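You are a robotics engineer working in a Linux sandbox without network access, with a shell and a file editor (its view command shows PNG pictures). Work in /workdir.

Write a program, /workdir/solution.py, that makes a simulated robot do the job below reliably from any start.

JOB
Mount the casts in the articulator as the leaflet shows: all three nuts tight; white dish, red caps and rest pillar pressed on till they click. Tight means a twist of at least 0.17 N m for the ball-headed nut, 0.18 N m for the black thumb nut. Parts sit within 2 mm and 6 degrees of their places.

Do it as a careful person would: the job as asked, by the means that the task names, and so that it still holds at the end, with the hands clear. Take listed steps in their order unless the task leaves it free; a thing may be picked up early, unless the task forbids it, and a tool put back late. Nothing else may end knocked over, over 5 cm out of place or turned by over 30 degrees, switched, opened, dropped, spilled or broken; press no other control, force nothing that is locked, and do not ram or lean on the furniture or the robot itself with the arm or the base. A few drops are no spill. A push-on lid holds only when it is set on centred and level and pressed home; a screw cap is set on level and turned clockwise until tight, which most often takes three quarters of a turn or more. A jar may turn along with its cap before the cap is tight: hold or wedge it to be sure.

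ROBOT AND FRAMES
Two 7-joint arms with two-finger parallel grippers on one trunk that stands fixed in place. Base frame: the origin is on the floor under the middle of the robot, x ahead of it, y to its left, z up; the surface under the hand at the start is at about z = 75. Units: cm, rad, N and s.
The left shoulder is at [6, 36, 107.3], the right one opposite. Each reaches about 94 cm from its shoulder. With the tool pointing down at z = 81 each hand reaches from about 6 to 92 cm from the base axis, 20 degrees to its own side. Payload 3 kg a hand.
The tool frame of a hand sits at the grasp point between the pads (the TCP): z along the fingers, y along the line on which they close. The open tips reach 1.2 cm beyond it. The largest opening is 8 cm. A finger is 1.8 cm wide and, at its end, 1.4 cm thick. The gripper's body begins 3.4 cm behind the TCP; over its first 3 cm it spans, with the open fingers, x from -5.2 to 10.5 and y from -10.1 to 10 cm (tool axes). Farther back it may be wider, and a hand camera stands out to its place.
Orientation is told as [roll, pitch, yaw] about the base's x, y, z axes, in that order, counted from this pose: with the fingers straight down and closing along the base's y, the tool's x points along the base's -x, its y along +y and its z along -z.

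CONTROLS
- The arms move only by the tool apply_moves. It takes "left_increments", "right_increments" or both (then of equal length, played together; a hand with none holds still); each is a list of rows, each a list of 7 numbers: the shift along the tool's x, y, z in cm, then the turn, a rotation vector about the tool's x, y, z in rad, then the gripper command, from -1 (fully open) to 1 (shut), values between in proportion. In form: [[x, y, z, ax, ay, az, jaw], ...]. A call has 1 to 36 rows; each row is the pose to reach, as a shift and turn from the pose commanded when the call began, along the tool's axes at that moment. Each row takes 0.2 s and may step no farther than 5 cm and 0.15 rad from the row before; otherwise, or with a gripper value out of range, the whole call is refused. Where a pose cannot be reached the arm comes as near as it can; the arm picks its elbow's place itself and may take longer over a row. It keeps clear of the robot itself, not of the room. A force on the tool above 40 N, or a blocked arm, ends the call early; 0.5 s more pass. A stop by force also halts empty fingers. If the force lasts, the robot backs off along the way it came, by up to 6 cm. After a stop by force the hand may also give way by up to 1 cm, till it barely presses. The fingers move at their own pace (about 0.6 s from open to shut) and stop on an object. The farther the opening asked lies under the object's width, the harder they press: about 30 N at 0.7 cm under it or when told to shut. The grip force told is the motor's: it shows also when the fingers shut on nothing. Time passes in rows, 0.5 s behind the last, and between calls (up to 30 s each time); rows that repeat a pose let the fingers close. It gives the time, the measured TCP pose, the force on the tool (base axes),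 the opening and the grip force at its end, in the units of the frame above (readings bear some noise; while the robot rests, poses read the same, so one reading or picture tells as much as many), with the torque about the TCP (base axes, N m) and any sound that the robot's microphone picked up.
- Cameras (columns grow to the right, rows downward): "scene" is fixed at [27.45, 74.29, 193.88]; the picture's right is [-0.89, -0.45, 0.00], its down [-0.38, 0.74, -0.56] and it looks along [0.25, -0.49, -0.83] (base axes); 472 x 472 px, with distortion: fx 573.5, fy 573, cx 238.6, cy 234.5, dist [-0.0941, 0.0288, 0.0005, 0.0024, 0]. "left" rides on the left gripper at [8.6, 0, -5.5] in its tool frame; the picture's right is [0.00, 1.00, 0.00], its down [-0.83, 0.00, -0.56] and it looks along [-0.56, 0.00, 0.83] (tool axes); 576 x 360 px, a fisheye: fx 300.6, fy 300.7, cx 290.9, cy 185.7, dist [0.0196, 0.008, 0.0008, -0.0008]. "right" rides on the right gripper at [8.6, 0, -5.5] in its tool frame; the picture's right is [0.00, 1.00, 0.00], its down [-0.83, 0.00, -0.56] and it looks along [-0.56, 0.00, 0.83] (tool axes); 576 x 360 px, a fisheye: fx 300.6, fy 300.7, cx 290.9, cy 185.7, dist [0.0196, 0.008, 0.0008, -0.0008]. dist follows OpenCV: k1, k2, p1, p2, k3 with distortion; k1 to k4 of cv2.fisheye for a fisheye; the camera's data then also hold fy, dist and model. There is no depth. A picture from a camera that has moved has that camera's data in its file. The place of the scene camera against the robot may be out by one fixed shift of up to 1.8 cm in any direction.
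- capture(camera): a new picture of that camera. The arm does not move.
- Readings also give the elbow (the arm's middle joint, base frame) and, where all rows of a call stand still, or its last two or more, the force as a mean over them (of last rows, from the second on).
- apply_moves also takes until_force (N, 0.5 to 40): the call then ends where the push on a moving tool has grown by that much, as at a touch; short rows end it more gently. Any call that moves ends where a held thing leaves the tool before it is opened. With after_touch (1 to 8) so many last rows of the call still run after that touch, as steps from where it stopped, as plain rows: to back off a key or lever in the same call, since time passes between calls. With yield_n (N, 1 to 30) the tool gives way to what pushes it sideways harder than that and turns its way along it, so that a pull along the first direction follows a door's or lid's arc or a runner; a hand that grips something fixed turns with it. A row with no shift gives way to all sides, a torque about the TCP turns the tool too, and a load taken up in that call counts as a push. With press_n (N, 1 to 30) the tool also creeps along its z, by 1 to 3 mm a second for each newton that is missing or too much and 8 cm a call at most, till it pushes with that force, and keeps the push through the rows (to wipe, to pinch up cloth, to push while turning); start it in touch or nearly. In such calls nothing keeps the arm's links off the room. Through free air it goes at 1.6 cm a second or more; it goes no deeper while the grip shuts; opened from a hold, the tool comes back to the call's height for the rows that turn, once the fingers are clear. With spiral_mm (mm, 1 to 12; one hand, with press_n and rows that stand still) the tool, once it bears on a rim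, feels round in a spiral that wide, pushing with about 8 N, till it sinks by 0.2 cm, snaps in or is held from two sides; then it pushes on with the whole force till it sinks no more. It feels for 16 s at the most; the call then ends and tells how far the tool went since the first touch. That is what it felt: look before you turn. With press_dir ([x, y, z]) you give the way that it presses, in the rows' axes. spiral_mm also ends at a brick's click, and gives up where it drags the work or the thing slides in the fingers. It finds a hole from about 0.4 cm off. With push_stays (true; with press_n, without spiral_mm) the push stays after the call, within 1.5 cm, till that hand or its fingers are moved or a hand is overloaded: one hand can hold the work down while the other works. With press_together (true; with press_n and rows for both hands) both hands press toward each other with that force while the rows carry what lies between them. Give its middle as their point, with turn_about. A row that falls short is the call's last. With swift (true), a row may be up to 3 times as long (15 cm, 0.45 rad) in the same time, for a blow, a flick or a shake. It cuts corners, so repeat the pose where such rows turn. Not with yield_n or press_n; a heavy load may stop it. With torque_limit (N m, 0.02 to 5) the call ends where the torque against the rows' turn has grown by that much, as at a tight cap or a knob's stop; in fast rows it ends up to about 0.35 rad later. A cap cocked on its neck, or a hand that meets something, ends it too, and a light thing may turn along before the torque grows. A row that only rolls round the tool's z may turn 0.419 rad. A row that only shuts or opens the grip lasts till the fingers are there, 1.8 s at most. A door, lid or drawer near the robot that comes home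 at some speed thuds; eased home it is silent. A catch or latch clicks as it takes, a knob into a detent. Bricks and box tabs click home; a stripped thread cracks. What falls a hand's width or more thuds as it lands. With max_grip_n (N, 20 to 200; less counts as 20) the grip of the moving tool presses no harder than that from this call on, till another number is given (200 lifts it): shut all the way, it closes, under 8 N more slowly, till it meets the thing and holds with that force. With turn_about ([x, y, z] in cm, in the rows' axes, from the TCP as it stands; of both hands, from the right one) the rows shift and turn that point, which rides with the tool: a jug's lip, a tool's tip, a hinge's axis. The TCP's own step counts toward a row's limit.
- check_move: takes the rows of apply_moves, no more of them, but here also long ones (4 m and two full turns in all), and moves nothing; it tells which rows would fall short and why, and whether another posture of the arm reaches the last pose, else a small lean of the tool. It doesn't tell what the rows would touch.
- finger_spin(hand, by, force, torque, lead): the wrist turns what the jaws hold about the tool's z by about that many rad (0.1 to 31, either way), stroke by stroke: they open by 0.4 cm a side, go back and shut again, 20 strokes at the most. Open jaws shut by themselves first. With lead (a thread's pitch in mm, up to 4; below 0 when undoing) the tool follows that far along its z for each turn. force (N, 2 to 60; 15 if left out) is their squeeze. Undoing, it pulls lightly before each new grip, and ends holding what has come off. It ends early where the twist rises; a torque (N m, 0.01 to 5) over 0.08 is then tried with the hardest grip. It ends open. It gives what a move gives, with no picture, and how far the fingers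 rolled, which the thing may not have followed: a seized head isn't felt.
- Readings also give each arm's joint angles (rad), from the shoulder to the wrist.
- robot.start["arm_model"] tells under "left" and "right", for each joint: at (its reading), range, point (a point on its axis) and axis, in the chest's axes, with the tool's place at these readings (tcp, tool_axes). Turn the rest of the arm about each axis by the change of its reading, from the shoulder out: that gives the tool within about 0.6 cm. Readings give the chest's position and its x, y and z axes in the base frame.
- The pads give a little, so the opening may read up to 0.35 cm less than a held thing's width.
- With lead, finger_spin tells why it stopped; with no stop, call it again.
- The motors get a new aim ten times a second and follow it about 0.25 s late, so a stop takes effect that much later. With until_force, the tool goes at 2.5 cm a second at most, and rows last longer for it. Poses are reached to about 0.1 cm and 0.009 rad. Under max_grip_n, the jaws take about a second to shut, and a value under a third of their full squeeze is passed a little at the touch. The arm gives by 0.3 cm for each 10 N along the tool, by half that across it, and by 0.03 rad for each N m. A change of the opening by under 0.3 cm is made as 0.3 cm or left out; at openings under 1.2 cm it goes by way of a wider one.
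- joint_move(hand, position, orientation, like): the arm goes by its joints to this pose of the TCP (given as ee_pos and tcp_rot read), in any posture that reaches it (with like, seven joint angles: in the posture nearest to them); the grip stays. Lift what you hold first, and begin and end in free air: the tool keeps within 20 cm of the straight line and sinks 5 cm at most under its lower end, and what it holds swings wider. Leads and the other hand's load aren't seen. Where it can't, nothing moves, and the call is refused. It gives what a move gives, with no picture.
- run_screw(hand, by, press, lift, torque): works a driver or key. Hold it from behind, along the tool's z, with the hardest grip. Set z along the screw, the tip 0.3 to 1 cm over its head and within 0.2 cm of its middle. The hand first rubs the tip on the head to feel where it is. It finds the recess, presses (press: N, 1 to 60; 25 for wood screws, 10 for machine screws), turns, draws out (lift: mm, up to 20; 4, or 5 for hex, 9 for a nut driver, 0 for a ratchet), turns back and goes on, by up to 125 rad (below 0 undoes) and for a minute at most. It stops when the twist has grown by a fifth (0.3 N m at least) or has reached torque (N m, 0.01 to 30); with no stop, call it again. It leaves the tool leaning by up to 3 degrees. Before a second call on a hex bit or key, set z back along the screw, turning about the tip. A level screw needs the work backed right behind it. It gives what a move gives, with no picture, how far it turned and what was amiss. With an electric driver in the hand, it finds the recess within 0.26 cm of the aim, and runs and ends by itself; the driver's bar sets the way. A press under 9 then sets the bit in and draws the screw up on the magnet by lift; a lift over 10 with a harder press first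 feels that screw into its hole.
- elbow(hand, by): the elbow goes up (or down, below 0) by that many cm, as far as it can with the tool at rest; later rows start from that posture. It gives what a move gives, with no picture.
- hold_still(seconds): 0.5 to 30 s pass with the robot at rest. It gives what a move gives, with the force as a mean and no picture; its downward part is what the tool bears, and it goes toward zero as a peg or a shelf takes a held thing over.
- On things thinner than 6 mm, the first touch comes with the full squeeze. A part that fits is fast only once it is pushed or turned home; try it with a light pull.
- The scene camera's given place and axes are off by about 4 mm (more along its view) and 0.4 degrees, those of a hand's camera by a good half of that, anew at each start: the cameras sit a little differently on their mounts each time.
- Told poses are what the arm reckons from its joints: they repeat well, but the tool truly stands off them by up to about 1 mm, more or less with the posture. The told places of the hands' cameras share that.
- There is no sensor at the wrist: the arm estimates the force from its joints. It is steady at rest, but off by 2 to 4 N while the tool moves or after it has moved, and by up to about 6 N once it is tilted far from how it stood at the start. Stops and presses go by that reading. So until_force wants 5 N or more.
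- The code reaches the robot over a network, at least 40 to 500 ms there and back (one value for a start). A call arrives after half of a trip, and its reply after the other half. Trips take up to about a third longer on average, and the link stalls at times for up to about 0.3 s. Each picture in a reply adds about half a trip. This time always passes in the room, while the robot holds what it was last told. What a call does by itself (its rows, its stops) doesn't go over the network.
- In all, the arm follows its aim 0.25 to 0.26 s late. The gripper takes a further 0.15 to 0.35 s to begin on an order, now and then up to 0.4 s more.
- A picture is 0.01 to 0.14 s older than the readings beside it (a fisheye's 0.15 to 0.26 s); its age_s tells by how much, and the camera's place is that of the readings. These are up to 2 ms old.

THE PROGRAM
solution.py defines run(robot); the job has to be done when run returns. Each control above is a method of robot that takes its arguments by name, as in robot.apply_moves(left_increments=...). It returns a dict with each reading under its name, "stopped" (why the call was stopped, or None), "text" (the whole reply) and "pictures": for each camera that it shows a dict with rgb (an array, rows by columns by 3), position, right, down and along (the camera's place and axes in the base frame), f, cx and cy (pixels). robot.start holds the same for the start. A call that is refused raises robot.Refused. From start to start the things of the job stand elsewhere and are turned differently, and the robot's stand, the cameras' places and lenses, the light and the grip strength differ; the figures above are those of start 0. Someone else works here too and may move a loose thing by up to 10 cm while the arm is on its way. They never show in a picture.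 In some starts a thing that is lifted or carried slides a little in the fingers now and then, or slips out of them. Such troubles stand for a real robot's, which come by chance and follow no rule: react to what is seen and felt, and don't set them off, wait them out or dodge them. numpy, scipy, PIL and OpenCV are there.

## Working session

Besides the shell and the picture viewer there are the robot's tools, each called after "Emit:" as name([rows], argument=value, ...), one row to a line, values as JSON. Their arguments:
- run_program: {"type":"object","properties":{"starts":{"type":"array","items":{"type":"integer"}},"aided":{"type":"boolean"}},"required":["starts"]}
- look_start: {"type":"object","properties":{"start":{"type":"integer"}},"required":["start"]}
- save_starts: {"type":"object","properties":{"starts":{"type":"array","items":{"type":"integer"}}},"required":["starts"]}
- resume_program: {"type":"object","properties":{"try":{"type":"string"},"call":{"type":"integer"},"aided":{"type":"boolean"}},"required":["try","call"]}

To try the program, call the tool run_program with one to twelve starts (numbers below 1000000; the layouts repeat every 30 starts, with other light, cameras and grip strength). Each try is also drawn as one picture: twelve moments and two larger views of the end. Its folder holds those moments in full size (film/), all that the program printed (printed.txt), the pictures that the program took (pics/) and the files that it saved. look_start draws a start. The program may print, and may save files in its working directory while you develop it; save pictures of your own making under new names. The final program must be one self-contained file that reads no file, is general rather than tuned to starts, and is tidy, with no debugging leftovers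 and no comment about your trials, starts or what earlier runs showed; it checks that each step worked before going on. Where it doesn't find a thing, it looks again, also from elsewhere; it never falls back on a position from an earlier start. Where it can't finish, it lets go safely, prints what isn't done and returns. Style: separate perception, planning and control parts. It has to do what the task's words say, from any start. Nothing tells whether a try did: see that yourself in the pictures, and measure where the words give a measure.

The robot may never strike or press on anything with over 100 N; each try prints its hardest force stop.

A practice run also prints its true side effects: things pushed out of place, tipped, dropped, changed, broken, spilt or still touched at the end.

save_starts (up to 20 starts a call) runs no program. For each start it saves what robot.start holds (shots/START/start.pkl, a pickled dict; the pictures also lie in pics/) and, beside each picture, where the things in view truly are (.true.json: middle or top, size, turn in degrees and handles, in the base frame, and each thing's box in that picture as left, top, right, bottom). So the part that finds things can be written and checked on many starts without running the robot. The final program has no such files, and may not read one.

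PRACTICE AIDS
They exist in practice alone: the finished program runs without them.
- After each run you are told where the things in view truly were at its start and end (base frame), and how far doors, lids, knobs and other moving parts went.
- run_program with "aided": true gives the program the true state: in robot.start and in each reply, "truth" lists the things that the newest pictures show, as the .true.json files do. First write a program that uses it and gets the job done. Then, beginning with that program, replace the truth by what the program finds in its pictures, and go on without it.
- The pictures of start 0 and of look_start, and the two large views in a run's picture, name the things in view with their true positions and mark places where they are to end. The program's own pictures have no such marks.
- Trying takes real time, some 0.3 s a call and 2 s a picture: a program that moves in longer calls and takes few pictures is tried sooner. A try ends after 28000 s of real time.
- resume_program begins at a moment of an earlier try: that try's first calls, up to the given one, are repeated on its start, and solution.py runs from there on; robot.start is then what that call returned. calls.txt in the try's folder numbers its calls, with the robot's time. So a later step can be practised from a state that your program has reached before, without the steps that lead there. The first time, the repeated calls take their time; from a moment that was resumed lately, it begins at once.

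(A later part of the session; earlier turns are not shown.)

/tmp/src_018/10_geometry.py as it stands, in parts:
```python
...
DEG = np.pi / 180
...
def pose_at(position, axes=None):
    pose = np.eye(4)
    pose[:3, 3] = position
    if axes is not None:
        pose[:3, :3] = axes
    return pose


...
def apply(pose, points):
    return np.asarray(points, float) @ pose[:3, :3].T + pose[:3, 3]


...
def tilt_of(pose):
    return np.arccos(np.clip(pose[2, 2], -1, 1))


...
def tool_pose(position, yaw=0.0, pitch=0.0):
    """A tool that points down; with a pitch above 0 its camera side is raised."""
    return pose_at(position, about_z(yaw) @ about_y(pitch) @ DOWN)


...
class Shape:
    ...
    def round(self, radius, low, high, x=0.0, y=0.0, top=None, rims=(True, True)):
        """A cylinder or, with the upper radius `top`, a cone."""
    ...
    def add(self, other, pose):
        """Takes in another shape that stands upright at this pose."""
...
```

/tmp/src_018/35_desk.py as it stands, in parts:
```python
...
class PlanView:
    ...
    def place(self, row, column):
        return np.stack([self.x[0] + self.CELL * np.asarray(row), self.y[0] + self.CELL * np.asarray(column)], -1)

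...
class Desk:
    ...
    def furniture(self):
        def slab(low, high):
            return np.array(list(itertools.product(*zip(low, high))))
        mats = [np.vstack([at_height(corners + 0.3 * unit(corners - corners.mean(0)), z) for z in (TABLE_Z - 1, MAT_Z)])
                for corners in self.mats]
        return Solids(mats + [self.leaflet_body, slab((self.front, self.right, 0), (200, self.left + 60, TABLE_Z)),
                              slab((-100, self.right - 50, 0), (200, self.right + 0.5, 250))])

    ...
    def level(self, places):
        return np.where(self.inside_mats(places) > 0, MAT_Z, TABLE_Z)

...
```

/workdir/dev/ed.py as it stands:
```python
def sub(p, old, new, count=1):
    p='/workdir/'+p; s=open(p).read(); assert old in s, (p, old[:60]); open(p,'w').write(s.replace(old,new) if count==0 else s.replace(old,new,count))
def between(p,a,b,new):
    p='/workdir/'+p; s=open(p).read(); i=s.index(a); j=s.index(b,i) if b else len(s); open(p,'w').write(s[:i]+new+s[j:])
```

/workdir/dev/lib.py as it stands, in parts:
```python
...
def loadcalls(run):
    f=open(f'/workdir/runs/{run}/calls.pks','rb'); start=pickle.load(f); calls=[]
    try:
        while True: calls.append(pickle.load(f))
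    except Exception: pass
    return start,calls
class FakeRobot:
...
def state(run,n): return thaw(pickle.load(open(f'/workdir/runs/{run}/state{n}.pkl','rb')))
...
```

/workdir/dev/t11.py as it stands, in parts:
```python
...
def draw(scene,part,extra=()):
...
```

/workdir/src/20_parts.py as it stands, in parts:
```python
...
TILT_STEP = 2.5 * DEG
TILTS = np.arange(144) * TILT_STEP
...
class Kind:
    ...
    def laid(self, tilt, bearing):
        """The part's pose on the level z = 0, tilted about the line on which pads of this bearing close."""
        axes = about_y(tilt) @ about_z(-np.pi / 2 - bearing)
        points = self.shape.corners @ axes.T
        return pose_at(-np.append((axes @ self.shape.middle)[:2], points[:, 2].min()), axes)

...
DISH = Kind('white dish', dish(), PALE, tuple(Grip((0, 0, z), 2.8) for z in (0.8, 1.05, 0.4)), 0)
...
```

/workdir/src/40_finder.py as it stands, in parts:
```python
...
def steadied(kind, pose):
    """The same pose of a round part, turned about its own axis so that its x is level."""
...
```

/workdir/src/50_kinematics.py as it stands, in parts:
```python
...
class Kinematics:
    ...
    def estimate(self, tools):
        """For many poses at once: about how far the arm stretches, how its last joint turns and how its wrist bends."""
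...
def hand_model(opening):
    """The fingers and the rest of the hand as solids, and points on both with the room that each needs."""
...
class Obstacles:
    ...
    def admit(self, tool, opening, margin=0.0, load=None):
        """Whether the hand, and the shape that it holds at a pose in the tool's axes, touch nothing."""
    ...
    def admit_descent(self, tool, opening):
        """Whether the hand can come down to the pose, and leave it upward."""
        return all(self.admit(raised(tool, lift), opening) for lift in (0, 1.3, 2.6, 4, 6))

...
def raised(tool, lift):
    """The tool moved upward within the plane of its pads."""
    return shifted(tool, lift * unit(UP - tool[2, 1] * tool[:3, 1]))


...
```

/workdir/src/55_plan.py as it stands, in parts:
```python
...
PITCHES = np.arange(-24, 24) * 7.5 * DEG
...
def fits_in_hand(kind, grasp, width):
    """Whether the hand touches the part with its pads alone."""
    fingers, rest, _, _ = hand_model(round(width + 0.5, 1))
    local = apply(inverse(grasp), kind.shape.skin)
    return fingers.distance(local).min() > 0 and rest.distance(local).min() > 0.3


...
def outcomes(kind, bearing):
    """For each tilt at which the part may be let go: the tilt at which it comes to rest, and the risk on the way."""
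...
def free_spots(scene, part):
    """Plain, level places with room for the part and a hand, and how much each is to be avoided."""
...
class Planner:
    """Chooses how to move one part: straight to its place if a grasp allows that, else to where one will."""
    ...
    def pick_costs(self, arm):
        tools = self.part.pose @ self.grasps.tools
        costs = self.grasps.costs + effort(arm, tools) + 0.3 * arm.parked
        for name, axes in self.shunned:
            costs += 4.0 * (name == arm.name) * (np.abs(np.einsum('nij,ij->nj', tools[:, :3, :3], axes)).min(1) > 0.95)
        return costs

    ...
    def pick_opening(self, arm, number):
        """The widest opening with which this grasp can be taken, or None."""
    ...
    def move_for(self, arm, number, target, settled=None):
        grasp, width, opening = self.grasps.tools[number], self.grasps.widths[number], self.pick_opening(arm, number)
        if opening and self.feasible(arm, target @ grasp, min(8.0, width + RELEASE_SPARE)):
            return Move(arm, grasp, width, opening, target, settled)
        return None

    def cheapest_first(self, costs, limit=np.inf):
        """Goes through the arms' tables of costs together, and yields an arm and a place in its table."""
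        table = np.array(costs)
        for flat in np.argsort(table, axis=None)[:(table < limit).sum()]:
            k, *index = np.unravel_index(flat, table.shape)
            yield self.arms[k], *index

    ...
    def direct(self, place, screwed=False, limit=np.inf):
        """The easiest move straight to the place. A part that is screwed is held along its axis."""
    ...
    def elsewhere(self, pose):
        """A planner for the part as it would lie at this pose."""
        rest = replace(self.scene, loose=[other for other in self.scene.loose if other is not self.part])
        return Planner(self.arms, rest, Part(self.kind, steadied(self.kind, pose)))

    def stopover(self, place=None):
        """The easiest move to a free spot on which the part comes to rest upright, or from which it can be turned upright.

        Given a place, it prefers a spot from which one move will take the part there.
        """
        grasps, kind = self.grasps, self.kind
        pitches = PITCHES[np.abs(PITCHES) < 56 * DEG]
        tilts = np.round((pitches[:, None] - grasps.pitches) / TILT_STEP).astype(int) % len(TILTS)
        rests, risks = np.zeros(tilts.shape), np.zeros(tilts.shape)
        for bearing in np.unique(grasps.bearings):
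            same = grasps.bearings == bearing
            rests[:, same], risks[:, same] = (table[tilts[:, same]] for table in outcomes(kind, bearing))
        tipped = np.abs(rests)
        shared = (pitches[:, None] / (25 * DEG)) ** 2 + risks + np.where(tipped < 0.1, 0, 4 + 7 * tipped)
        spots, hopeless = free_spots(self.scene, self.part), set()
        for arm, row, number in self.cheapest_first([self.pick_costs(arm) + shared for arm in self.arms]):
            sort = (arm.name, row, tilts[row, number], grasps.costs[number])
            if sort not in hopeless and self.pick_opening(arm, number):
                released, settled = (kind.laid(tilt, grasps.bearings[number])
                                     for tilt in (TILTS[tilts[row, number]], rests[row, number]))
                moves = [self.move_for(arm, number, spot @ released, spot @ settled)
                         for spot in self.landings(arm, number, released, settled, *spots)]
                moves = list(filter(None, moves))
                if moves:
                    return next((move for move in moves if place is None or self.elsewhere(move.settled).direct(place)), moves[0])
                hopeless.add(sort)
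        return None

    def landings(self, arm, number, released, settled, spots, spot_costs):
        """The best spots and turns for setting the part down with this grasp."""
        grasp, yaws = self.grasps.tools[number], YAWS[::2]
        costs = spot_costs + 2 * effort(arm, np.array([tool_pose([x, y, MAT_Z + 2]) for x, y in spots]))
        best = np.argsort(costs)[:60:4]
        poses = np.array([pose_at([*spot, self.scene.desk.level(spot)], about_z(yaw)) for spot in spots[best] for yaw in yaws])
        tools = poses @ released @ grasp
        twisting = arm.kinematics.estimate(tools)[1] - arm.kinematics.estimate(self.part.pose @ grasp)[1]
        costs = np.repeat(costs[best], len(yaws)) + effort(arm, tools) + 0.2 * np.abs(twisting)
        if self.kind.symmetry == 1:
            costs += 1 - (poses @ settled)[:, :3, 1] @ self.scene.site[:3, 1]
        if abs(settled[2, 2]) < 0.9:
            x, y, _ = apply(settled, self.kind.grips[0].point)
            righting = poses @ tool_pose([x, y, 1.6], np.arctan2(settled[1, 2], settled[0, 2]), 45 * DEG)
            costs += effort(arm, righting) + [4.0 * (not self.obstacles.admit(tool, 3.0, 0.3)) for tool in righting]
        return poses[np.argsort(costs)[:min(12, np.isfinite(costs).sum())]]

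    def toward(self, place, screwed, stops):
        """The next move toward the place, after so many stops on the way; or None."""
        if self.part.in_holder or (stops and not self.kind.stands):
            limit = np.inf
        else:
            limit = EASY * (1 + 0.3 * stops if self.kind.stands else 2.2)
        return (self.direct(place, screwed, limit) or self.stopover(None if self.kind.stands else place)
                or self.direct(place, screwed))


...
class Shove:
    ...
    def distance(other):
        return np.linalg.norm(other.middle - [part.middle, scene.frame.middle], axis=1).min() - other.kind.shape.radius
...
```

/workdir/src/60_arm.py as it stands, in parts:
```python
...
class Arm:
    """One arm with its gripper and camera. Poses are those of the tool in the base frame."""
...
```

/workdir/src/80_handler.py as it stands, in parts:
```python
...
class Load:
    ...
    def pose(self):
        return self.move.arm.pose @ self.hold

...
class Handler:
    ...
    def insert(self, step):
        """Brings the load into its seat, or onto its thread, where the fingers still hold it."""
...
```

```bash
cd /workdir; cat src/20_parts.py; cat src/50_kinematics.py
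```

```text
# =============================================================================
# The parts. Each has its origin in the middle of its underside, as mounted:
# z up, y toward the articulator's hinge.
# =============================================================================

HINGE_X, HINGE_Y, NOSE_Y = 4.6, 5.6, -6.2
PALE = ('white', 'metal')
CAST_BASE = mirrored([(0.6, -3.15), (1.6, -2.75), (2.52, -1.72), (2.9, -0.15), (2.9, 2.2), (2.5, 2.55)])
ARCH = [(0.0, -1.82), (0.85, -1.56), (1.48, -0.93), (1.89, -0.12), (2.12, 0.75), (2.23, 1.64), (2.26, 2.54)]


def arch(offset, count):
    """Points of the dental arch's middle line, moved outward by the offset."""
    knots = np.vstack([np.array(ARCH[:0:-1]) * [-1, 1], ARCH])
    line = CubicSpline(np.linspace(0, 1, len(knots)), knots)
    share = np.linspace(0, 1, count)
    return line(share) + offset * unit(line(share, 1))[:, ::-1] * [1, -1]


def with_arch(shape, inner, outer, low, high):
    inside, outside = arch(inner, 9), arch(outer, 9)
    for k in range(8):
        shape.body(np.vstack([inside[k:k + 2], outside[k:k + 2]]), low, high)
    return shape


def with_key(shape, low, half=0.7):
    return shape.prism(rectangle(half, half), low, low + 0.62, rectangle(0.54, 0.54))


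def lower_frame():
    half = [(1.8, -7.78), (3.3, -1.0), (3.3, 3.92), (5.8, 3.92), (6.22, 4.1), (6.4, 4.52), (6.4, 6.71),
            (6.22, 7.13), (5.8, 7.31)]
    shape = Shape().painted('dark').loop(mirrored(half), 0.3).loop(mirrored(half), 1.55)
    shape.body(mirrored(half[:3]), 0.0, 1.55).body(mirrored(half[3:]), 0.0, 1.55)
    for x in (-HINGE_X, HINGE_X):
        shape.prism(rectangle(1.2, 1.2, x, HINGE_Y), 1.55, 3.1).loop(rectangle(0.62, 0.62, x, HINGE_Y), 3.1)
    shape.painted().prism(rectangle(0.65, 0.65), 1.55, 2.22, rectangle(0.545, 0.545))
    return shape.round(0.42, 1.55, 2.22, 0, NOSE_Y)


def dish():
    return Shape(0.12).painted(*PALE).round(1.4, 0, 1.4).ring(1.24, 1.4).ring(0.45, 0)


def post():
    shape = Shape().prism(rectangle(0.57, 0.57), 0, 1.4).prism(rectangle(0.8, 0.8), 1.4, 6.9)
    return shape.painted(*PALE).body(rectangle(0.8, 0.8), 6.85, 6.9).round(0.39, 6.9, 8.6)


def brace():
    shape = Shape().painted('dark').prism(rectangle(5.83, 1.0), 0, 0.78)
    return shape.ring(0.545, 0.78, HINGE_X).ring(0.545, 0.78, -HINGE_X)


def ball_nut():
    shape = Shape(0.12).painted('brass').round(1.23, 0, 1.02).ring(0.42, 0)
    return shape.painted().round(0.29, 1.02, 2.0, rims=(True, False)).ball(0.526, 2.357)


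def plate(colour):
    return with_key(Shape().painted(colour).round(2.6, 0, 1.0), 1.0)


def yellow_cast():
    shape = Shape().painted('yellow').round(2.5, 0.0, 1.27, rims=(True, False)).prism(CAST_BASE, 1.27, 2.11)
    return with_arch(shape, -0.5, 0.5, 2.11, 3.7)


def wax_bite():
    shape = with_arch(Shape().painted('red'), -0.683, 0.683, 0.0, 1.1)
    for side in (-1, 1):
        wall = arch(side * 0.683, 49)
        shape.curve(wall, 0.0).curve(wall, 1.1).curve(arch(side * 0.477, 49), 1.1)
        for end in wall[[0, -1]]:
            shape.line([*end, 0.0], [*end, 1.1])
    return shape


def blue_cast():
    shape = with_arch(Shape().painted('teal'), -0.5, 0.5, 0.0, 1.58).prism(CAST_BASE, 1.58, 2.43)
    return with_key(shape.painted(*PALE).round(2.5, 2.43, 3.75), 3.75, 0.72)


def upper_frame():
    half = [(1.51, -7.4), (1.51, 4.27), (5.9, 4.27), (5.9, 6.9)]
    shape = Shape().painted(*PALE).loop(mirrored(half), 0.0).loop(mirrored(half), 1.0).loop(rectangle(0.75, 0.75), 1.0)
    shape.body(mirrored(half[:2]), 0.0, 1.0).body(mirrored(half[2:]), 0.0, 1.0).painted()
    for x in (-HINGE_X, HINGE_X):
        shape.round(0.845, 1.0, 1.45, x, HINGE_Y).ring(0.6, 1.45, x, HINGE_Y)
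    return shape.round(0.8, 1.0, 2.0, 0, NOSE_Y).ring(0.37, 2.0, 0, NOSE_Y).round(0.4, 1.0, 1.66, 0, HINGE_Y)


def pin():
    return Shape(0.15).round(0.33, 0, 11.1, rims=(False, False)).painted('dark').round(0.68, 11.1, 12.5)


def thumb_nut():
    return Shape(0.12).painted('dark').round(1.475, 0, 1.28).ring(0.31, 1.28)


def cap():
    shape = Shape(0.12).painted('red').round(1.12, 0, 1.09, rims=(True, False)).ring(0.88, 0)
    return shape.round(1.12, 1.09, 1.4, top=0.91, rims=(False, True)).ring(1.12, 1.09, faint=(0, 0.6))


def pillar():
    shape = Shape(0.12).painted(*PALE, 'mirror').round(0.69, 0, 2.98, rims=(True, False)).ring(0.53, 0)
    shape.painted('dark').round(0.735, 2.98, 3.55, rims=(True, False)).ring(0.735, 3.55, faint=(0, 0.64))
    return shape.round(0.735, 3.55, 3.88, top=0.49, rims=(False, False)).ring(0.49, 3.88, faint=(0.64, np.pi / 2))


@dataclass(frozen=True)
class Grip:
    """Where the pads may hold a part: the point between them, and the ways they close (none: all round)."""
    point: tuple
    width: float
    bearings: tuple = ()


TILT_STEP = 2.5 * DEG
TILTS = np.arange(144) * TILT_STEP


@dataclass(frozen=True, eq=False)
class Kind:
    name: str
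    shape: Shape
    colours: tuple              # by which it is looked for
    grips: tuple
    symmetry: int = 1           # equal positions in a turn about z; 0 for a round part
    reversible: bool = False    # fits either way up
    slender: bool = False       # comes in a holder
    stands: bool = True         # whether it can be left upright on the desk
    squeeze: float = 200.0      # the hardest grip that it is given
    hollow: float = 0.0         # radius of a hollow in its underside, where only that tells which way up it lies

    def laid(self, tilt, bearing):
        """The part's pose on the level z = 0, tilted about the line on which pads of this bearing close."""
        axes = about_y(tilt) @ about_z(-np.pi / 2 - bearing)
        points = self.shape.corners @ axes.T
        return pose_at(-np.append((axes @ self.shape.middle)[:2], points[:, 2].min()), axes)

    @lru_cache(None)
    def settling(self, bearing):
        """For each of the TILTS, the number of the tilt at which the part comes to rest when let go; -1 if in doubt."""
        heights = [apply(self.laid(tilt, bearing), self.shape.centroid)[2] for tilt in TILTS]
        numbers = np.arange(len(TILTS))
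        ends = (numbers + np.argmin([np.roll(heights, 1), heights, np.roll(heights, -1)], 0) - 1) % len(TILTS)
        for _ in range(7):
            ends = ends[ends]
        firm = (np.roll(ends, 4) == numbers) & (np.roll(ends, -4) == numbers)
        return np.where(firm[ends] | (ends == 0), ends, -1)

    @cached_property
    def rests(self):
        """The poses in which the part lies stable, the upright one first."""
        bearing = (self.grips[0].bearings or (0.0,))[0]
        limit = 91 if self.reversible else 360 if self.symmetry == 1 else 181
        return [self.laid(TILTS[k], bearing) for k in np.unique(self.settling(bearing)) if k >= 0 and TILTS[k] < limit * DEG]


ACROSS, LENGTHWISE = (0.0, np.pi), (np.pi / 2, -np.pi / 2)

LOWER = Kind('lower frame', lower_frame(), ('dark',), (Grip((0, 1.6, 1.0), 6.6, ACROSS),))
DISH = Kind('white dish', dish(), PALE, tuple(Grip((0, 0, z), 2.8) for z in (0.8, 1.05, 0.4)), 0)
POST = Kind('post', post(), PALE, tuple(Grip((0, 0, z), 1.6, ACROSS + LENGTHWISE) for z in (6.0, 4.3, 2.4)), 4, slender=True)
BRACE = Kind('brace', brace(), ('dark',), (Grip((0, 0, 0.4), 2.0, LENGTHWISE),), 2, reversible=True)
NUT = Kind('ball-headed nut', ball_nut(), ('brass',), (Grip((0, 0, 0.55), 2.46), Grip((0, 0, 0.8), 2.46)), 0)
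BLUE_PLATE = Kind('blue plate', plate('blue'), ('blue',), (Grip((0, 0, 0.55), 5.2),), 4)
YELLOW_CAST = Kind('yellow cast', yellow_cast(), ('yellow',), (Grip((0, 0.7, 1.7), 5.8, ACROSS),))
WAX = Kind('wax bite', wax_bite(), ('red',), (Grip((0, 1.4, 0.6), 5.8, ACROSS),), squeeze=20.0)
BLUE_CAST = Kind('blue cast', blue_cast(), PALE, (Grip((0, 0.7, 2.1), 5.8, ACROSS), Grip((0, 0, 3.2), 5.0)))
ORANGE_PLATE = Kind('orange plate', plate('orange').painted().round(0.29, 1.62, 2.85), ('orange',),
                    (Grip((0, 0, 0.55), 5.2),), 4)
UPPER = Kind('upper frame', upper_frame(), PALE, (Grip((0, 1.9, 0.55), 3.0, ACROSS),))
PIN = Kind('pin', pin(), ('dark',), (Grip((0, 0, 11.8), 1.36), *(Grip((0, 0, z), 0.66) for z in (7.5, 4.0))), 0,
           slender=True, stands=False)
THUMB_NUT = Kind('thumb nut', thumb_nut(), ('dark',), (Grip((0, 0, 0.7), 2.95), Grip((0, 0, 0.95), 2.95)), 0, reversible=True)
CAP = Kind('red cap', cap(), ('red',), tuple(Grip((0, 0, z), 2.25) for z in (0.65, 0.9, 0.35)), 0, hollow=0.88)
PILLAR = Kind('rest pillar', pillar(), PALE + ('dark',), (Grip((0, 0, 2.9), 1.38), Grip((0, 0, 2.2), 1.38)), 0)


@dataclass(frozen=True)
class Step:
    """The mounting of one part."""
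    kind: Kind
    place: tuple            # of its origin, in the lower frame's axes
    entry: float            # how far over that place it meets its seat
    seat: Kind = LOWER      # the part that guides it
    clicks: bool = False
    twist: float = 0.0      # N m from which it is tight, if it is screwed down


SIDES = (-HINGE_X, HINGE_X)
LEAFLET = (
    Step(DISH, (0, NOSE_Y, 1.6), 0.7, clicks=True),
    *(Step(POST, (x, HINGE_Y, 1.7), 1.5) for x in SIDES),
    Step(BRACE, (0, HINGE_Y, 8.58), 1.75),
    *(Step(NUT, (x, HINGE_Y, 9.38), 0.87, POST, twist=0.17) for x in SIDES),
    Step(BLUE_PLATE, (0, 0, 1.6), 0.7),
    Step(YELLOW_CAST, (0, 0, 2.6), 0.62, BLUE_PLATE),
    Step(WAX, (0, -0.5, 5.87), 0.55, YELLOW_CAST),
    Step(BLUE_CAST, (0, 0, 6.53), 0.6, WAX),
    Step(ORANGE_PLATE, (0, 0, 10.25), 0.7, BLUE_CAST),
    Step(UPPER, (0, 0, 11.3), 2.0),
    Step(PIN, (0, NOSE_Y, 2.82), 10.6, UPPER),
    Step(THUMB_NUT, (0, 0, 12.32), 0.63, UPPER, twist=0.18),
    *(Step(CAP, (x, HINGE_Y, 12.33), 0.55, UPPER, clicks=True) for x in SIDES),
    Step(PILLAR, (0, HINGE_Y, 12.32), 0.75, UPPER, clicks=True),
)


# The robot's hand, in the tool's axes.

FINGERTIP = 1.2         # how far the fingers reach beyond the TCP
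PALM_ROWS = 12          # rows of a hand camera's picture that its own palm fills


def finger_bodies(opening):
    """The fingers as convex bodies."""
    bodies = []
    for side in (-1, 1):
        def band(inner, outer, half_x):
            return rectangle(half_x, (outer - inner) / 2, 0, side * (opening + inner + outer) / 2)
        pad, wrist = band(0, 1.5, 0.9), band(1.2, 3.2, 1.1)
        for (lower, low), (upper, high) in (((pad, 1.22), (pad, -0.55)), ((band(0.8, 1.6, 0.92), -0.3), (wrist, -2.3)),
                                            ((wrist, -2.3), (wrist, -3.6))):
            bodies.append(np.vstack([at_height(lower, low), at_height(upper, high)]))
    return bodies


@lru_cache(16)
def finger_marks(opening):
    """Those edges of the pads that the hand's own camera sees well."""
    shape = Shape(0.1).body(rectangle(0.1, 0.1), -9.0, -8.9)
    x, near, far = 0.735, -0.566, 1.14
    for a, b in (((x, 0.1, near), (x, 1.076, near)), ((x, 0.1, far), (x, 1.566, far)), ((x, 1.076, near), (x, 1.076, far)),
                 ((-x, 0.1, near), (-x, 0.876, near)), ((x, 1.566, far), (x, 1.566, 0)),
                 ((-x, -0.02, near), (-x, -0.02, 0.034)), ((-x, -0.02, far), (-x, -0.02, 0.64)),
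                 ((-x, -0.02, far), (-0.25, -0.02, far)), ((0.25, -0.02, far), (x, -0.02, far))):
        for side in (-1, 1):
            shape.line(*((np.array(p) + [0, opening / 2, 0]) * [1, side, 1] for p in (a, b)))
    return shape


# =============================================================================
# Planning: what an arm reaches, and where its hand has room
# =============================================================================

class Kinematics:
    """An arm's joints, and the elbow-up posture in which it reaches a pose."""

    FLANGE, WRIST_OFFSET = 21.0, 8.8    # from the TCP back to the wrist's level, and from there aside to the wrist
    UPPER_ARM, FOREARM = 32.7, 39.3
    FOREARM_KINK = 0.21                 # between the line from elbow to wrist and the axis of the forearm's roll
    STRETCH = (22.5, 70.3)              # usable distances from shoulder to wrist

    def __init__(self, start, name):
        model = start['arm_model'][name]
        chest = pose_at(start['chest position'], np.array(start['chest axes']).T)
        self.side = 1 if name == 'left' else -1
        self.home = np.array(model['at'])
        self.limits = np.array(model['range'])
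        self.pivots = apply(chest, model['point'])
        self.axes = unit(np.array(model['axis']) @ chest[:3, :3].T)
        self.tool = chest @ pose_at(model['tcp'], Rotation.from_matrix(np.array(model['tool_axes']).T).as_matrix())
        self.shoulder = self.pivots[0]

    def forward(self, joints):
        """The tool's pose, and a point and the direction of each joint's axis."""
        spins = turn(self.axes * (joints - self.home)[:, None])
        axes, shift = np.eye(3), np.zeros(3)
        pivots, directions = np.empty((7, 3)), np.empty((7, 3))
        for k in range(7):
            pivots[k], directions[k] = axes @ self.pivots[k] + shift, axes @ self.axes[k]
            axes = axes @ spins[k]
            shift = pivots[k] - axes @ self.pivots[k]
        return pose_at(shift, axes) @ self.tool, pivots, directions

    def estimate(self, tools):
        """For many poses at once: about how far the arm stretches, how its last joint turns and how its wrist bends."""
        along = tools[..., :3, 2]
        behind = tools[..., :3, 3] - self.FLANGE * along - self.shoulder
        outward = unit(behind * [1, 1, 0])
        forearm = outward - 0.4 * UP
        aside = unit(forearm - (forearm * along).sum(-1, keepdims=True) * along)
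        twist = self.side * np.arctan2(-(aside * tools[..., :3, 1]).sum(-1), -(aside * tools[..., :3, 0]).sum(-1))
        middle, wrist = self.limits[6].mean(), behind - self.WRIST_OFFSET * aside
        stretch = np.linalg.norm(wrist, axis=-1)
        cosine = (self.FOREARM ** 2 + stretch ** 2 - self.UPPER_ARM ** 2) / (2 * self.FOREARM * stretch)
        dip = np.arccos(cosine.clip(-1, 1)) - np.arcsin(wrist[..., 2] / stretch) + self.FOREARM_KINK
        return stretch, middle + wrap(twist - middle), np.arctan2(-along[..., 2], (along * outward).sum(-1)) - dip

    def strain(self, tools):
        """How awkward each pose is for the arm; infinite where it is out of reach. A straight wrist may flip over."""
        stretch, twist, bend = self.estimate(tools)
        spare = np.minimum(twist - self.limits[6, 0], self.limits[6, 1] - twist)
        strain = ((np.maximum(stretch - 65, 0) / 3) ** 2 + (np.maximum(28 - stretch, 0) / 4) ** 2
                  + (np.maximum(0.25 - bend, 0) / 0.18) ** 2 + np.maximum(0.8 - spare, 0))
        reached = ((stretch > self.STRETCH[0] - 3) & (stretch < self.STRETCH[1]) & (spare > 0.15)
                   & (self.side * tools[..., 1, 3] > -21))
        return np.where(reached, strain, np.inf)

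    def eased(self, pose, least_bend):
        """The pose, tipped where the wrist would be too straight, and shifted where the arm would be overstretched or cramped."""
        outward = unit((apply(pose, [0, 0, -self.FLANGE]) - self.shoulder) * [1, 1, 0])
        tip = max(least_bend - self.estimate(pose)[2], 0) * np.cross(UP, outward)
        pose = turned_about(pose, turn(0.7 * tip), pose[:3, 3])
        stretch = self.estimate(pose)[0]
        return shifted(pose, (np.clip(stretch, *self.STRETCH) - stretch) * outward)

    def _error(self, joints, pose):
        """How far the tool is from the pose, and how each joint moves it."""
        tool, pivots, directions = self.forward(joints)
        error = np.concatenate([(pose[:3, 3] - tool[:3, 3]) / 40, turn_of(pose[:3, :3] @ tool[:3, :3].T)])
        return error, np.hstack([np.cross(directions, tool[:3, 3] - pivots) / 40, directions]).T

    def drift(self, joints, poses):
        """The joint angles through which the arm goes when it follows the poses: it moves its joints as little as it can."""
        path, last = [joints], self.forward(joints)[0]
        for pose in poses:
            distance, angle = gap_between(last, pose)
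            count = int(max(distance / 3, angle / 0.15)) + 1
            for k in range(count):
                error, jacobian = self._error(path[-1], blend(last, pose, (k + 1) / count))
                path.append(path[-1] + jacobian.T @ np.linalg.solve(jacobian @ jacobian.T + 1e-4 * np.eye(6), error))
            last = pose

    def swing(self, joints, way, count):
        """Postures, a small step apart, in which the elbow swings round one way while the tool stays where it is."""
        pose, path, direction = self.forward(joints)[0], [joints], None
        for _ in range(count):
            error, jacobian = self._error(path[-1], pose)
            free = np.linalg.svd(jacobian)[2][-1]
            direction = free * np.sign(way * free[2] if direction is None else free @ direction)
            path.append(path[-1] + 0.15 * direction + np.linalg.pinv(jacobian) @ error)
        return path[1:]

    def posture(self, pose):
        """Joint angles for the pose, well inside their ranges and with the elbow up, or None."""
        behind = apply(pose, [0, 0, -self.FLANGE]) - self.shoulder
        joints = np.array([-self.side * np.arctan2(behind[1], behind[0]), 0.4, 0.0, 2.0, 0.0, 0.7, self.estimate(pose)[1]])
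        stiffness = np.diag([1e-4, 1e-4, 2e-2, 1e-4, 2e-3, 1e-4, 1e-4])
        for _ in range(40):
            error, jacobian = self._error(joints, pose)
            if np.linalg.norm(error) < 3e-3:
                return joints
            step = np.linalg.solve(jacobian.T @ jacobian + stiffness, jacobian.T @ error)
            joints += step * min(1.0, 0.6 / np.abs(step).max())
            joints = np.clip(joints, np.maximum(self.limits[:, 0] + 0.1, [-9, -9, -0.5, 0.7, -1.6, -9, -9]),
                             np.minimum(self.limits[:, 1] - [0.1, 0.1, 0.1, 0.03, 0.1, 0.1, 0.1], [9, 9, 0.5, 9, 1.6, 9, 9]))
        return None


@lru_cache(64)
def hand_model(opening):
    """The fingers and the rest of the hand as solids, and points on both with the room that each needs."""
    def box(x, y, z):
        return np.array(list(itertools.product(x, y, z)))
    fingers = finger_bodies(opening)
    rest = [box((-2.3, 2.3), (-10.1, 10.1), (-3.5, -10)), box((-5.2, -2), (-1.8, 1.8), (-4.3, -8.2)),
            np.vstack([box((7.8, 10.6), (-2, 2), (-4.9, -8.5)), box((2, 3), (-2, 2), (-8, -11))]),
            np.vstack([at_height(circle(radius, sides=8), z) for radius, z in ((4.8, -10), (7.0, -15), (7.0, -28))])]
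    points = np.vstack([body + share * (np.roll(body, 1, 0) - body) for body in fingers + rest for share in (0, 0.5)])
    return Solids(fingers), Solids(rest), points, np.where(points[:, 2] > -3.4, 0.08, 0.45)


class Obstacles:
    """The desk, and points on everything that stands on it, each with the room to be left round it."""

    def __init__(self, desk, clouds):
        self.desk = desk
        self.points = np.vstack([np.zeros((0, 3))] + [points for points, _ in clouds])
        self.slack = np.concatenate([[]] + [np.full(len(points), slack) for points, slack in clouds])

    def admit(self, tool, opening, margin=0.0, load=None):
        """Whether the hand, and the shape that it holds at a pose in the tool's axes, touch nothing."""
        fingers, rest, points, room = hand_model(round(float(opening), 1))
        if (self.desk.furniture.distance(apply(tool, points)) - room).min() < margin:
            return False
        local = apply(inverse(tool), self.points)
        near = (np.abs(local[:, :2]).max(1) < 12.5 + margin) & (local[:, 2] < 2 + margin)
        low = near & (np.abs(local[:, 0]) < 2 + margin)
        high = near & (local[:, 2] < margin - 2)
        if low.any() and (fingers.distance(local[low]) - self.slack[low]).min() < margin:
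            return False
        if high.any() and (rest.distance(local[high]) - self.slack[high]).min() < margin + 0.3:
            return False
        return load is None or self.admit_part(load[0], tool @ load[1], margin)

    def admit_part(self, shape, pose, margin):
        if self.desk.furniture.distance(apply(pose, shape.corners)).min() < margin:
            return False
        local = apply(inverse(pose), self.points)
        near = np.linalg.norm(local - shape.middle, axis=1) < shape.radius + margin + 1
        return not near.any() or (shape.solids.distance(local[near]) - self.slack[near]).min() > margin

    def admit_descent(self, tool, opening):
        """Whether the hand can come down to the pose, and leave it upward."""
        return all(self.admit(raised(tool, lift), opening) for lift in (0, 1.3, 2.6, 4, 6))

    def admit_arm(self, kinematics, tool):
        """Whether the arm reaches the pose with its elbow and wrist clear of the wall."""
        joints = kinematics.posture(tool)
        return joints is not None and kinematics.forward(joints)[1][3:6, 1].min() > self.desk.right + 10

    def off_wall(self, tool):
        """The pose, moved away from the wall where the hand would come too near to it."""
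        lowest = apply(tool, hand_model(8.0)[2])[:, 1].min()
        return shifted(tool, [0, max(0.0, self.desk.right + 2.5 - lowest), 0])

    def trouble(self, kinematics, path):
        """How near a path of joint angles comes to the wall, the trunk and the joints' ends, and how askew it ends."""
        pivots = np.array([kinematics.forward(joints)[1] for joints in path])
        elbow, wrist = pivots[:, 3], pivots[:, 5]
        wall = np.maximum(self.desk.right + np.maximum(15.5 - elbow[:, 1], 10 - wrist[:, 1]), 0)
        trunk = np.maximum(26 - np.hypot(elbow[:, 0], elbow[:, 1]), 0)
        spare = np.minimum(path - kinematics.limits[:, 0], kinematics.limits[:, 1] - path)[:, [0, 1, 2, 4, 5, 6]].min(1)
        reach = unit(wrist[-1] - kinematics.shoulder)
        upper_arm = elbow[-1] - kinematics.shoulder
        askew = np.arctan2(upper_arm @ unit(np.cross(UP, reach)), upper_arm @ unit(UP - reach[2] * reach))
        return (2 * wall.max() + 0.5 * trunk.max() + 10 * max(0.2 - spare.min(), 0) + (askew / 0.4) ** 2
                + max(abs(path[-1, 2]) - 0.8, 0))


def better_posture(kinematics, joints, poses, obstacles):
    """Postures through which the elbow should swing before the arm follows the poses; none if all is well."""
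    best = (obstacles.trouble(kinematics, kinematics.drift(joints, poses)[1:]) - 1.2, [])
    for way in (-1, 1) if best[0] > 0 else ():
        swing = kinematics.swing(joints, way, 24)
        for k in range(1, len(swing), 2):
            path = np.vstack([swing[1:k + 1], kinematics.drift(swing[k], poses)])
            trouble = obstacles.trouble(kinematics, path) + 0.02 * k
            if trouble < best[0]:
                best = (trouble, swing[k::-4][::-1])
            elif trouble > best[0] + 6:
                break
    return best[1]


def raised(tool, lift):
    """The tool moved upward within the plane of its pads."""
    return shifted(tool, lift * unit(UP - tool[2, 1] * tool[:3, 1]))


def sweep_to(kinematics, start, twist, goal):
    """Poses on the straight way from the start, with the last joint at `twist`, to the goal, turning as that joint can."""
    spin = yaw_of(goal[:3, :3] @ start[:3, :3].T)
    wanted = kinematics.side * (kinematics.estimate(goal)[1] - twist)
    spin += 2 * np.pi * np.round((wanted - spin) / (2 * np.pi))
    unspun = pose_at(goal[:3, 3], about_z(-spin) @ goal[:3, :3])
    distance, lean = gap_between(start, unspun)
    shares = np.linspace(0, 1, int(max(distance / 2.5, (abs(spin) + lean) / 0.13)) + 2)
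    return [pose_at(pose[:3, 3], about_z(share * spin) @ pose[:3, :3])
            for share, pose in zip(shares, (blend(start, unspun, share) for share in shares))]


def route(kinematics, start, twist, goal, obstacles, opening, load=None):
    """That way, led round the wall and over the obstacles; a load is carried lower than an empty hand."""
    poses = sweep_to(kinematics, start, twist, goal)
    least_bend = min(0.2, *kinematics.estimate(np.array([start, goal]))[2])
    poses[1:-1] = [obstacles.off_wall(kinematics.eased(pose, least_bend)) for pose in poses[1:-1]]

    def lift_at(pose):
        inland = min(np.linalg.norm((pose - end)[:2, 3]) for end in (start, goal))
        depths = {0.0, min(inland // 1.5 * 0.75, 1.5 if load else 3.0)}
        return next((lift for lift in range(36)
                     if all(obstacles.admit(shifted(pose, UP * (lift - depth)), opening, 0.7, load) for depth in depths)), 0)
    lifts = [lift_at(pose) for pose in poses]
    heights = ndimage.maximum_filter1d([pose[2, 3] + lift if lift else 0.0 for pose, lift in zip(poses, lifts)], 3)
    heights = np.minimum(np.maximum.accumulate(heights), np.maximum.accumulate(heights[::-1])[::-1])
    return [shifted(pose, UP * max(0, z - pose[2, 3])) for pose, z in zip(poses, heights)] + [goal]
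```

```bash
cd /workdir/dev; time python3 t13.py 1 018_start42 018_start60 2>&1 | tail -30
```

```text
start42 post t90 [59. 23.] [-18.   3.] l 0/0 z6.0 t90@41,32 | l 0/0 z6.0 t90@41,32 | l 0/0 z6.0 t90@41,32 | l 0/0 z6.0 t90@41,32 | l 0/0 z6.0 t90@41,32 | l 0/0 z6.0 t90@41,32 | l 0/0 z6.0 t
start42 pin t88 [61. -4.] [ 8. -1.] NONE 8s
start42 thumb nut t90 [55. -4.] [ 6. -7.] r -15/-15 z0.6 t90@52,-13 | r 0/0 z0.7 t90@52,-13 | r 0/0 z0.7 t90@52,-13 | r 0/0 z0.7 t90@52,-13 | r 0/0 z0.7 t90@52,-13 | r 0/0 z0.7 t90@52,-13 | r 
start42 rest pillar t180 [51. -6.] [  7. -12.] r 45/-30 z1.6 t90@50,-14 | l 0/-0 z2.9 t90@48,-14 | l 0/-0 z2.9 t90@48,-14 | l 0/-0 z2.9 t90@48,-14 | l 0/-0 z2.9 t90@48,-14 | l 0/-0 z2.9 t90@48,-14 
start42 rest pillar t180 [56. -0.] [ 3. -6.] NONE 11s
start60 white dish t180 [ 62. -15.] [16. -2.] l -30/52 z-0.3 t90@70,20 | l 0/-0 z0.8 t90@70,20 | l 0/-0 z0.8 t90@70,20 | l 0/-0 z0.8 t90@70,20 | l 0/-0 z0.8 t90@70,20 | l 0/-0 z0.8 t90@70,20 | l 0
start60 white dish t180 [ 55. -10.] [10. -8.] l -30/52 z-0.3 t90@70,20 | l 0/-0 z0.8 t90@70,20 | l 0/-0 z0.8 t90@70,20 | l 0/-0 z0.8 t90@70,20 | l 0/-0 z0.8 t90@70,20 | l 0/-0 z0.8 t90@70,20 | l 0
start60 post t90 [73. 10.] [-8. 11.] l 0/0 z6.0 t90@70,57 | l 0/0 z6.0 t90@70,57 | l 0/0 z6.0 t90@70,57 | l 0/0 z6.0 t90@70,57 | l 0/0 z6.0 t90@70,57 | l 0/0 z6.0 t90@70,57 | l 0/0 z6.0 t
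start60 post t90 [71. 16.] [-14.  10.] NONE 1s
start60 brace t0 [71.  8.] [-6.  9.] NONE 4s
start60 ball-headed nut t115 [ 51. -15.] [ 15. -12.] l 3/-23 z0.2 t90@67,24 | l 0/0 z0.6 t90@67,24 | l 0/0 z0.6 t90@67,24 | l 0/0 z0.6 t90@67,24 | l 0/0 z0.6 t90@67,24 | l 0/0 z0.6 t90@67,24 | l 0/0 z0.6
start60 ball-headed nut t115 [63. -4.] [5. 1.] NONE 4s
start60 yellow cast t0 [63.  9.] [-8.  1.] NONE 5s
start60 pin t88 [71. -8.] [10.  9.] NONE 11s
136
real	3m43.634s
user	4m8.673s
sys	0m3.580s
```

```bash
cd /workdir/dev; cat > t14.py <<'E'
from t10 import *
import warnings; warnings.simplefilter('ignore')
run,n='018_start60',0
st,_=loadcalls(run); arms=[Arm(FakeRobot(st),h) for h in('left','right')]
scene=state(run,n); part=[p for p in scene.loose if p.kind is DISH][0]
part.pose=steadied(DISH,pose_at([62,-15,scene.desk.level(np.array([62,-15,0]))])@DISH.rests[2])
m=Planner(arms,scene,part).stopover()
print(m.settled.round(2)); part.pose=steadied(DISH,m.settled)
P=Planner(arms,scene,part); grasps,kind=P.grasps,P.kind
pitches = PITCHES[np.abs(PITCHES) < 56 * DEG]
tilts = np.round((pitches[:, None] - grasps.pitches) / TILT_STEP).astype(int) % len(TILTS)
rests, risks = np.zeros(tilts.shape), np.zeros(tilts.shape)
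for bearing in np.unique(grasps.bearings):
    same = grasps.bearings == bearing
    rests[:, same], risks[:, same] = (table[tilts[:, same]] for table in outcomes(kind, bearing))
tipped = np.abs(rests)
shared = (pitches[:, None] / (25 * DEG)) ** 2 + risks + np.where(tipped < 0.1, 0, 4 + 7 * tipped)
costs=np.array([P.pick_costs(a)+shared for a in arms]); k=0
for arm,row,number in P.cheapest_first(costs):
    tool=part.pose@grasps.tools[number]
    if tipped[row,number]<.1:
        k+=1
        if k%10==1: print(arm.name,round(costs[arms.index(arm),row,number],1),round(pitches[row]/DEG),'lean',round(np.arccos(-tool[2,2])/DEG),np.round(arm.kinematics.estimate(tool),2),P.pick_opening(arm,number), P.obstacles.admit_descent(tool,3.5), fits_in_hand(kind,grasps.tools[number],2.8))
    if k>150: break
E
python3 t14.py
```

```text
[[-1.    0.    0.   70.05]
 [ 0.   -0.    1.   20.1 ]
 [ 0.    1.    0.   77.2 ]
 [ 0.    0.    0.    1.  ]]
left 6.7 -38 lean 45 [57.21  1.3   0.54] None False True
left 7.1 -45 lean 45 [57.15  1.29  0.55] None False True
left 7.3 -45 lean 45 [57.12  1.29  0.55] None False True
left 7.5 -38 lean 52 [57.69  1.25  0.56] None False True
left 7.5 -45 lean 38 [56.81  1.35  0.54] None False True
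left 7.7 -38 lean 45 [57.12  1.29  0.55] None False True
left 7.8 -45 lean 45 [57.22  1.3   0.53] None False True
left 8.0 -52 lean 30 [56.63  1.43  0.54] 4.6 True True
left 8.1 -38 lean 52 [57.6   1.24  0.58] None False True
left 8.3 52 lean 38 [56.84 -1.78  0.53] None False True
left 8.3 -30 lean 52 [57.64  1.25  0.56] None False True
left 8.5 -38 lean 52 [57.61  1.25  0.56] None False True
left 8.6 -38 lean 52 [57.69  1.24  0.57] None False True
left 8.6 -52 lean 38 [56.78  1.36  0.54] None False True
left 8.8 -38 lean 45 [57.18  1.29  0.55] None False True
left 8.8 -52 lean 45 [57.21  1.3   0.54] None False True
```

```bash
cd /workdir/dev; cat >> t14.py <<'E'
for arm,row,number in P.cheapest_first(costs):
    tool=part.pose@grasps.tools[number]
    if tipped[row,number]<.1:
        print(tool.round(2)); 
        print([P.obstacles.admit(raised(tool,l),3.5) for l in (0,1.3,2.6,4,6)])
        fingers, rest, points, room = hand_model(3.5)
        d=scene.desk.furniture.distance(apply(tool, points)) - room; print(d.min(), points[d.argmin()], apply(tool,points[d.argmin()]))
        break
settled=DISH.laid(90*DEG,0.0); print(settled.round(2), tool_pose([0,0,1.6],np.arctan2(settled[1,2],settled[0,2]),45*DEG).round(2))
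import t11; t11.draw(scene,part)
E
python3 t14.py | tail -16; cat t11.py | head -30
```

```text
left 8.6 -52 lean 38 [56.78  1.36  0.54] None False True
left 8.8 -38 lean 45 [57.18  1.29  0.55] None False True
left 8.8 -52 lean 45 [57.21  1.3   0.54] None False True
[[-0.   -1.   -0.   70.05]
 [-0.71  0.   -0.71 21.11]
 [ 0.71 -0.   -0.71 77.41]
 [ 0.    0.    0.    1.  ]]
[False, False, True, True, True]
0.03305999755859375 [-0.9  -3.25  1.22] [73.3        20.88585786 75.91306566]
[[ 0.   0.   1.  -0.7]
 [-1.   0.   0.  -0. ]
 [-0.  -1.   0.   1.4]
 [ 0.   0.   0.   1. ]] [[-0.71  0.   -0.71  0.  ]
 [ 0.    1.    0.    0.  ]
 [ 0.71  0.   -0.71  1.6 ]
 [ 0.    0.    0.    1.  ]]
from lib import *
def draw(scene,part,extra=()):
    im=np.full((900,1100,3),255,np.uint8); T=lambda p:np.stack([550-8*np.asarray(p)[...,1],900-8*(np.asarray(p)[...,0]-5)],-1).astype(np.int32)
    for m in scene.desk.mats: cv2.fillConvexPoly(im,T(m),(200,235,200))
    cv2.polylines(im,[cv2.convexHull(T(scene.desk.leaflet_body))],True,(0,0,0))
    cv2.polylines(im,[T([[120,scene.desk.right],[scene.desk.front,scene.desk.right],[scene.desk.front,scene.desk.left],[120,scene.desk.left]])],False,(0,0,0))
    for p in T(free_spots(scene,part)[0]): cv2.circle(im,tuple(map(int,p)),2,(255,150,0),-1)
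    for p in scene.others():
        for b in p.kind.shape.bodies: cv2.fillConvexPoly(im,cv2.convexHull(T(apply(p.pose,b))),(0,0,255) if p is part else (90,90,90))
    return im[100:750]
if __name__=='__main__':
  ims=[]
  for run,n,kind,place,yaw in(('018_start45',2,POST,(71.05,-7.1),210),('018_start60',12,PIN,(69,-12),219)):
    st,_=loadcalls(run); arms=[Arm(FakeRobot(st),h) for h in('left','right')]
    scene=state(run,n); part=[p for p in scene.loose if p.kind is kind][0]; step=LEAFLET[n]; goal=scene.frame.pose@scene.place_of(step)
    part.pose=steadied(kind,pose_at([*np.add(place,[0,-5*(kind is POST)]),75],about_z(yaw*DEG))@kind.rests[1])
    pl=Planner(arms,scene,part); on=pl.slanted_costs(goal); print({a.name:round(c,1) for a,c in on.items()}); m=pl.stopover(on); part.pose=steadied(kind,m.settled)
    pl=Planner(arms,scene,part); G=pl.grasps; print(ps(part.pose),'axis',part.pose[:3,2].round(2))
    for arm in arms:
        c=pl.pick_costs(arm); ks=np.flatnonzero((G.tools[:,2,2]<-.55)&np.isfinite(c)); ok=[k for k in ks if pl.pick_opening(arm,k)]
        print(arm.name,len(ks),len(ok),[(round(c[k],1),round(G.pitches[k]/DEG),G.tools[k][2,3].round(1)) for k in sorted(ok,key=lambda k:c[k])[:5]])
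    ims.append(draw(scene,part))
  cv2.imwrite('/workdir/view/a.png',cv2.resize(np.vstack(ims),None,fx=.7,fy=.7,interpolation=cv2.INTER_AREA))
```

```bash
cd /workdir/dev; cat > /tmp/e1.py <<'E'
import sys; sys.path.insert(0,'/workdir/dev')
from ed import *
between('src/55_plan.py','    def stopover(self, place=None):','    def landings(','''    def stopovers(self, tilt_limit=np.inf):
        """Moves to free spots on which the part comes to rest tilted by less than the limit; easy and upright ones first."""
        grasps, kind = self.grasps, self.kind
        pitches = PITCHES[np.abs(PITCHES) < 56 * DEG]
        tilts = np.round((pitches[:, None] - grasps.pitches) / TILT_STEP).astype(int) % len(TILTS)
        rests, risks = np.zeros(tilts.shape), np.zeros(tilts.shape)
        for bearing in np.unique(grasps.bearings):
            same = grasps.bearings == bearing
            rests[:, same], risks[:, same] = (table[tilts[:, same]] for table in outcomes(kind, bearing))
        tipped = np.abs(rests)
        shared = (pitches[:, None] / (25 * DEG)) ** 2 + risks + np.where(tipped < 0.1, 0, 4 + 7 * tipped)
        shared[tipped >= tilt_limit] = np.inf
        spots, tried = free_spots(self.scene, self.part), set()
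        for arm, row, number in self.cheapest_first([self.pick_costs(arm) + shared for arm in self.arms]):
            sort = (arm.name, row, tilts[row, number], grasps.costs[number])
            if sort not in tried and self.pick_opening(arm, number):
                tried.add(sort)
                released, settled = (kind.laid(tilt, grasps.bearings[number])
                                     for tilt in (TILTS[tilts[row, number]], rests[row, number]))
                yield from filter(None, (self.move_for(arm, number, spot @ released, spot @ settled)
                                         for spot in self.landings(arm, number, released, settled, *spots)))

    def leads_on(self, move, place):
        """Whether the part is upright after this stop, or one more move turns it further or takes it to the place."""
        after, tilt = self.elsewhere(move.settled), tilt_of(move.settled)
        if self.kind.stands:
            return tilt < 0.1 or any(after.stopovers(tilt - 0.3))
        return place is None or after.direct(place)

    def stopover(self, place=None):
        """The easiest move to a free spot from which the work on the part can go on; or None."""
        moves, spare = itertools.tee(itertools.islice(self.stopovers(), 24))
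        return next((move for move in moves if self.leads_on(move, place)), None) or next(spare, None)

''')
sub('src/55_plan.py','''        return (self.direct(place, screwed, limit) or self.stopover(None if self.kind.stands else place)
                or self.direct(place, screwed))''','''        return self.direct(place, screwed, limit) or self.stopover(place) or self.direct(place, screwed)''')
E
python3 /tmp/e1.py; grep -n "def between" -A12 ed.py; grep -n "def tilt_of" -A4 ../src/*.py; grep -n "def steadied" -A14 ../src/*.py; sed -n '/def stopover(self/,/def landings/p' ../src/55_plan.py
```

```text
3:def between(p,a,b,new):
4-    p='/workdir/'+p; s=open(p).read(); i=s.index(a); j=s.index(b,i) if b else len(s); open(p,'w').write(s[:i]+new+s[j:])
../src/10_geometry.py:77:def tilt_of(pose):
../src/10_geometry.py-78-    return np.arccos(np.clip(pose[2, 2], -1, 1))
../src/10_geometry.py-79-
../src/10_geometry.py-80-
../src/10_geometry.py-81-def gap_between(a, b):
../src/40_finder.py:16:def steadied(kind, pose):
../src/40_finder.py-17-    """The same pose of a round part, turned about its own axis so that its x is level."""
../src/40_finder.py-18-    if kind.reversible and pose[2, 2] < -0.1:
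../src/40_finder.py-19-        pose = flipped(kind, pose)
../src/40_finder.py-20-    if kind.symmetry or np.hypot(pose[2, 0], pose[2, 1]) < 0.02:
../src/40_finder.py-21-        return pose
../src/40_finder.py-22-    return pose @ pose_at([0, 0, 0], about_z(np.arctan2(-pose[2, 0], pose[2, 1])))
../src/40_finder.py-23-
../src/40_finder.py-24-
../src/40_finder.py-25-def squared(pose, z):
../src/40_finder.py-26-    """The pose made upright, at this height."""
../src/40_finder.py-27-    return pose_at([*pose[:2, 3], z], about_z(yaw_of(pose)))
../src/40_finder.py-28-
../src/40_finder.py-29-
../src/40_finder.py-30-@dataclass(eq=False)
    def stopover(self, place=None):
        """The easiest move to a free spot from which the work on the part can go on; or None."""
        moves, spare = itertools.tee(itertools.islice(self.stopovers(), 24))
        return next((move for move in moves if self.leads_on(move, place)), None) or next(spare, None)

    def landings(self, arm, number, released, settled, spots, spot_costs):
```

```bash
cd /workdir/dev; (time python3 t13.py 1 018_start42 > /tmp/a1.txt 2>&1) 2>&1 | grep real & (time python3 t13.py 2 018_start60 > /tmp/a2.txt 2>&1) 2>&1 | grep real; wait; cat /tmp/a1.txt /tmp/a2.txt
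```

```text
real	2m0.340s
real	3m0.964s
start42 pin t88 [61. -4.] [ 8. -1.] NONE 9s
start42 thumb nut t90 [55. -4.] [ 6. -7.] r -15/-15 z0.6 t90@52,-13 | r 0/0 z0.7 t90@52,-13 | r 0/0 z0.7 t90@52,-13 | r 0/0 z0.7 t90@52,-13 | r 0/0 z0.7 t90@52,-13 | r 0/0 z0.7 t90@52,-13 | r 
start42 rest pillar t180 [56. -0.] [ 3. -6.] NONE 12s
68
start60 white dish t180 [ 60. -19.] [19. -4.] l -30/52 z-0.3 t90@70,20 | l 0/-0 z0.8 t90@70,20 | l 0/-0 z0.8 t90@70,20 | l 0/-0 z0.8 t90@70,20 | l 0/-0 z0.8 t90@70,20 | l 0/-0 z0.8 t90@70,20 | l 0
start60 thumb nut t0 [62. -1.] [ 2. -1.] NONE 14s
start60 red cap t90 [ 72. -14.] [16.  9.] r 0/0 z0.7 t90@59,-16 | r 0/0 z0.7 t90@59,-16 | r 0/0 z0.7 t90@59,-16 | r 0/0 z0.7 t90@59,-16 | r 0/0 z0.7 t90@59,-16 | r 0/0 z0.7 t90@59,-16 | r 0/0 
68
```

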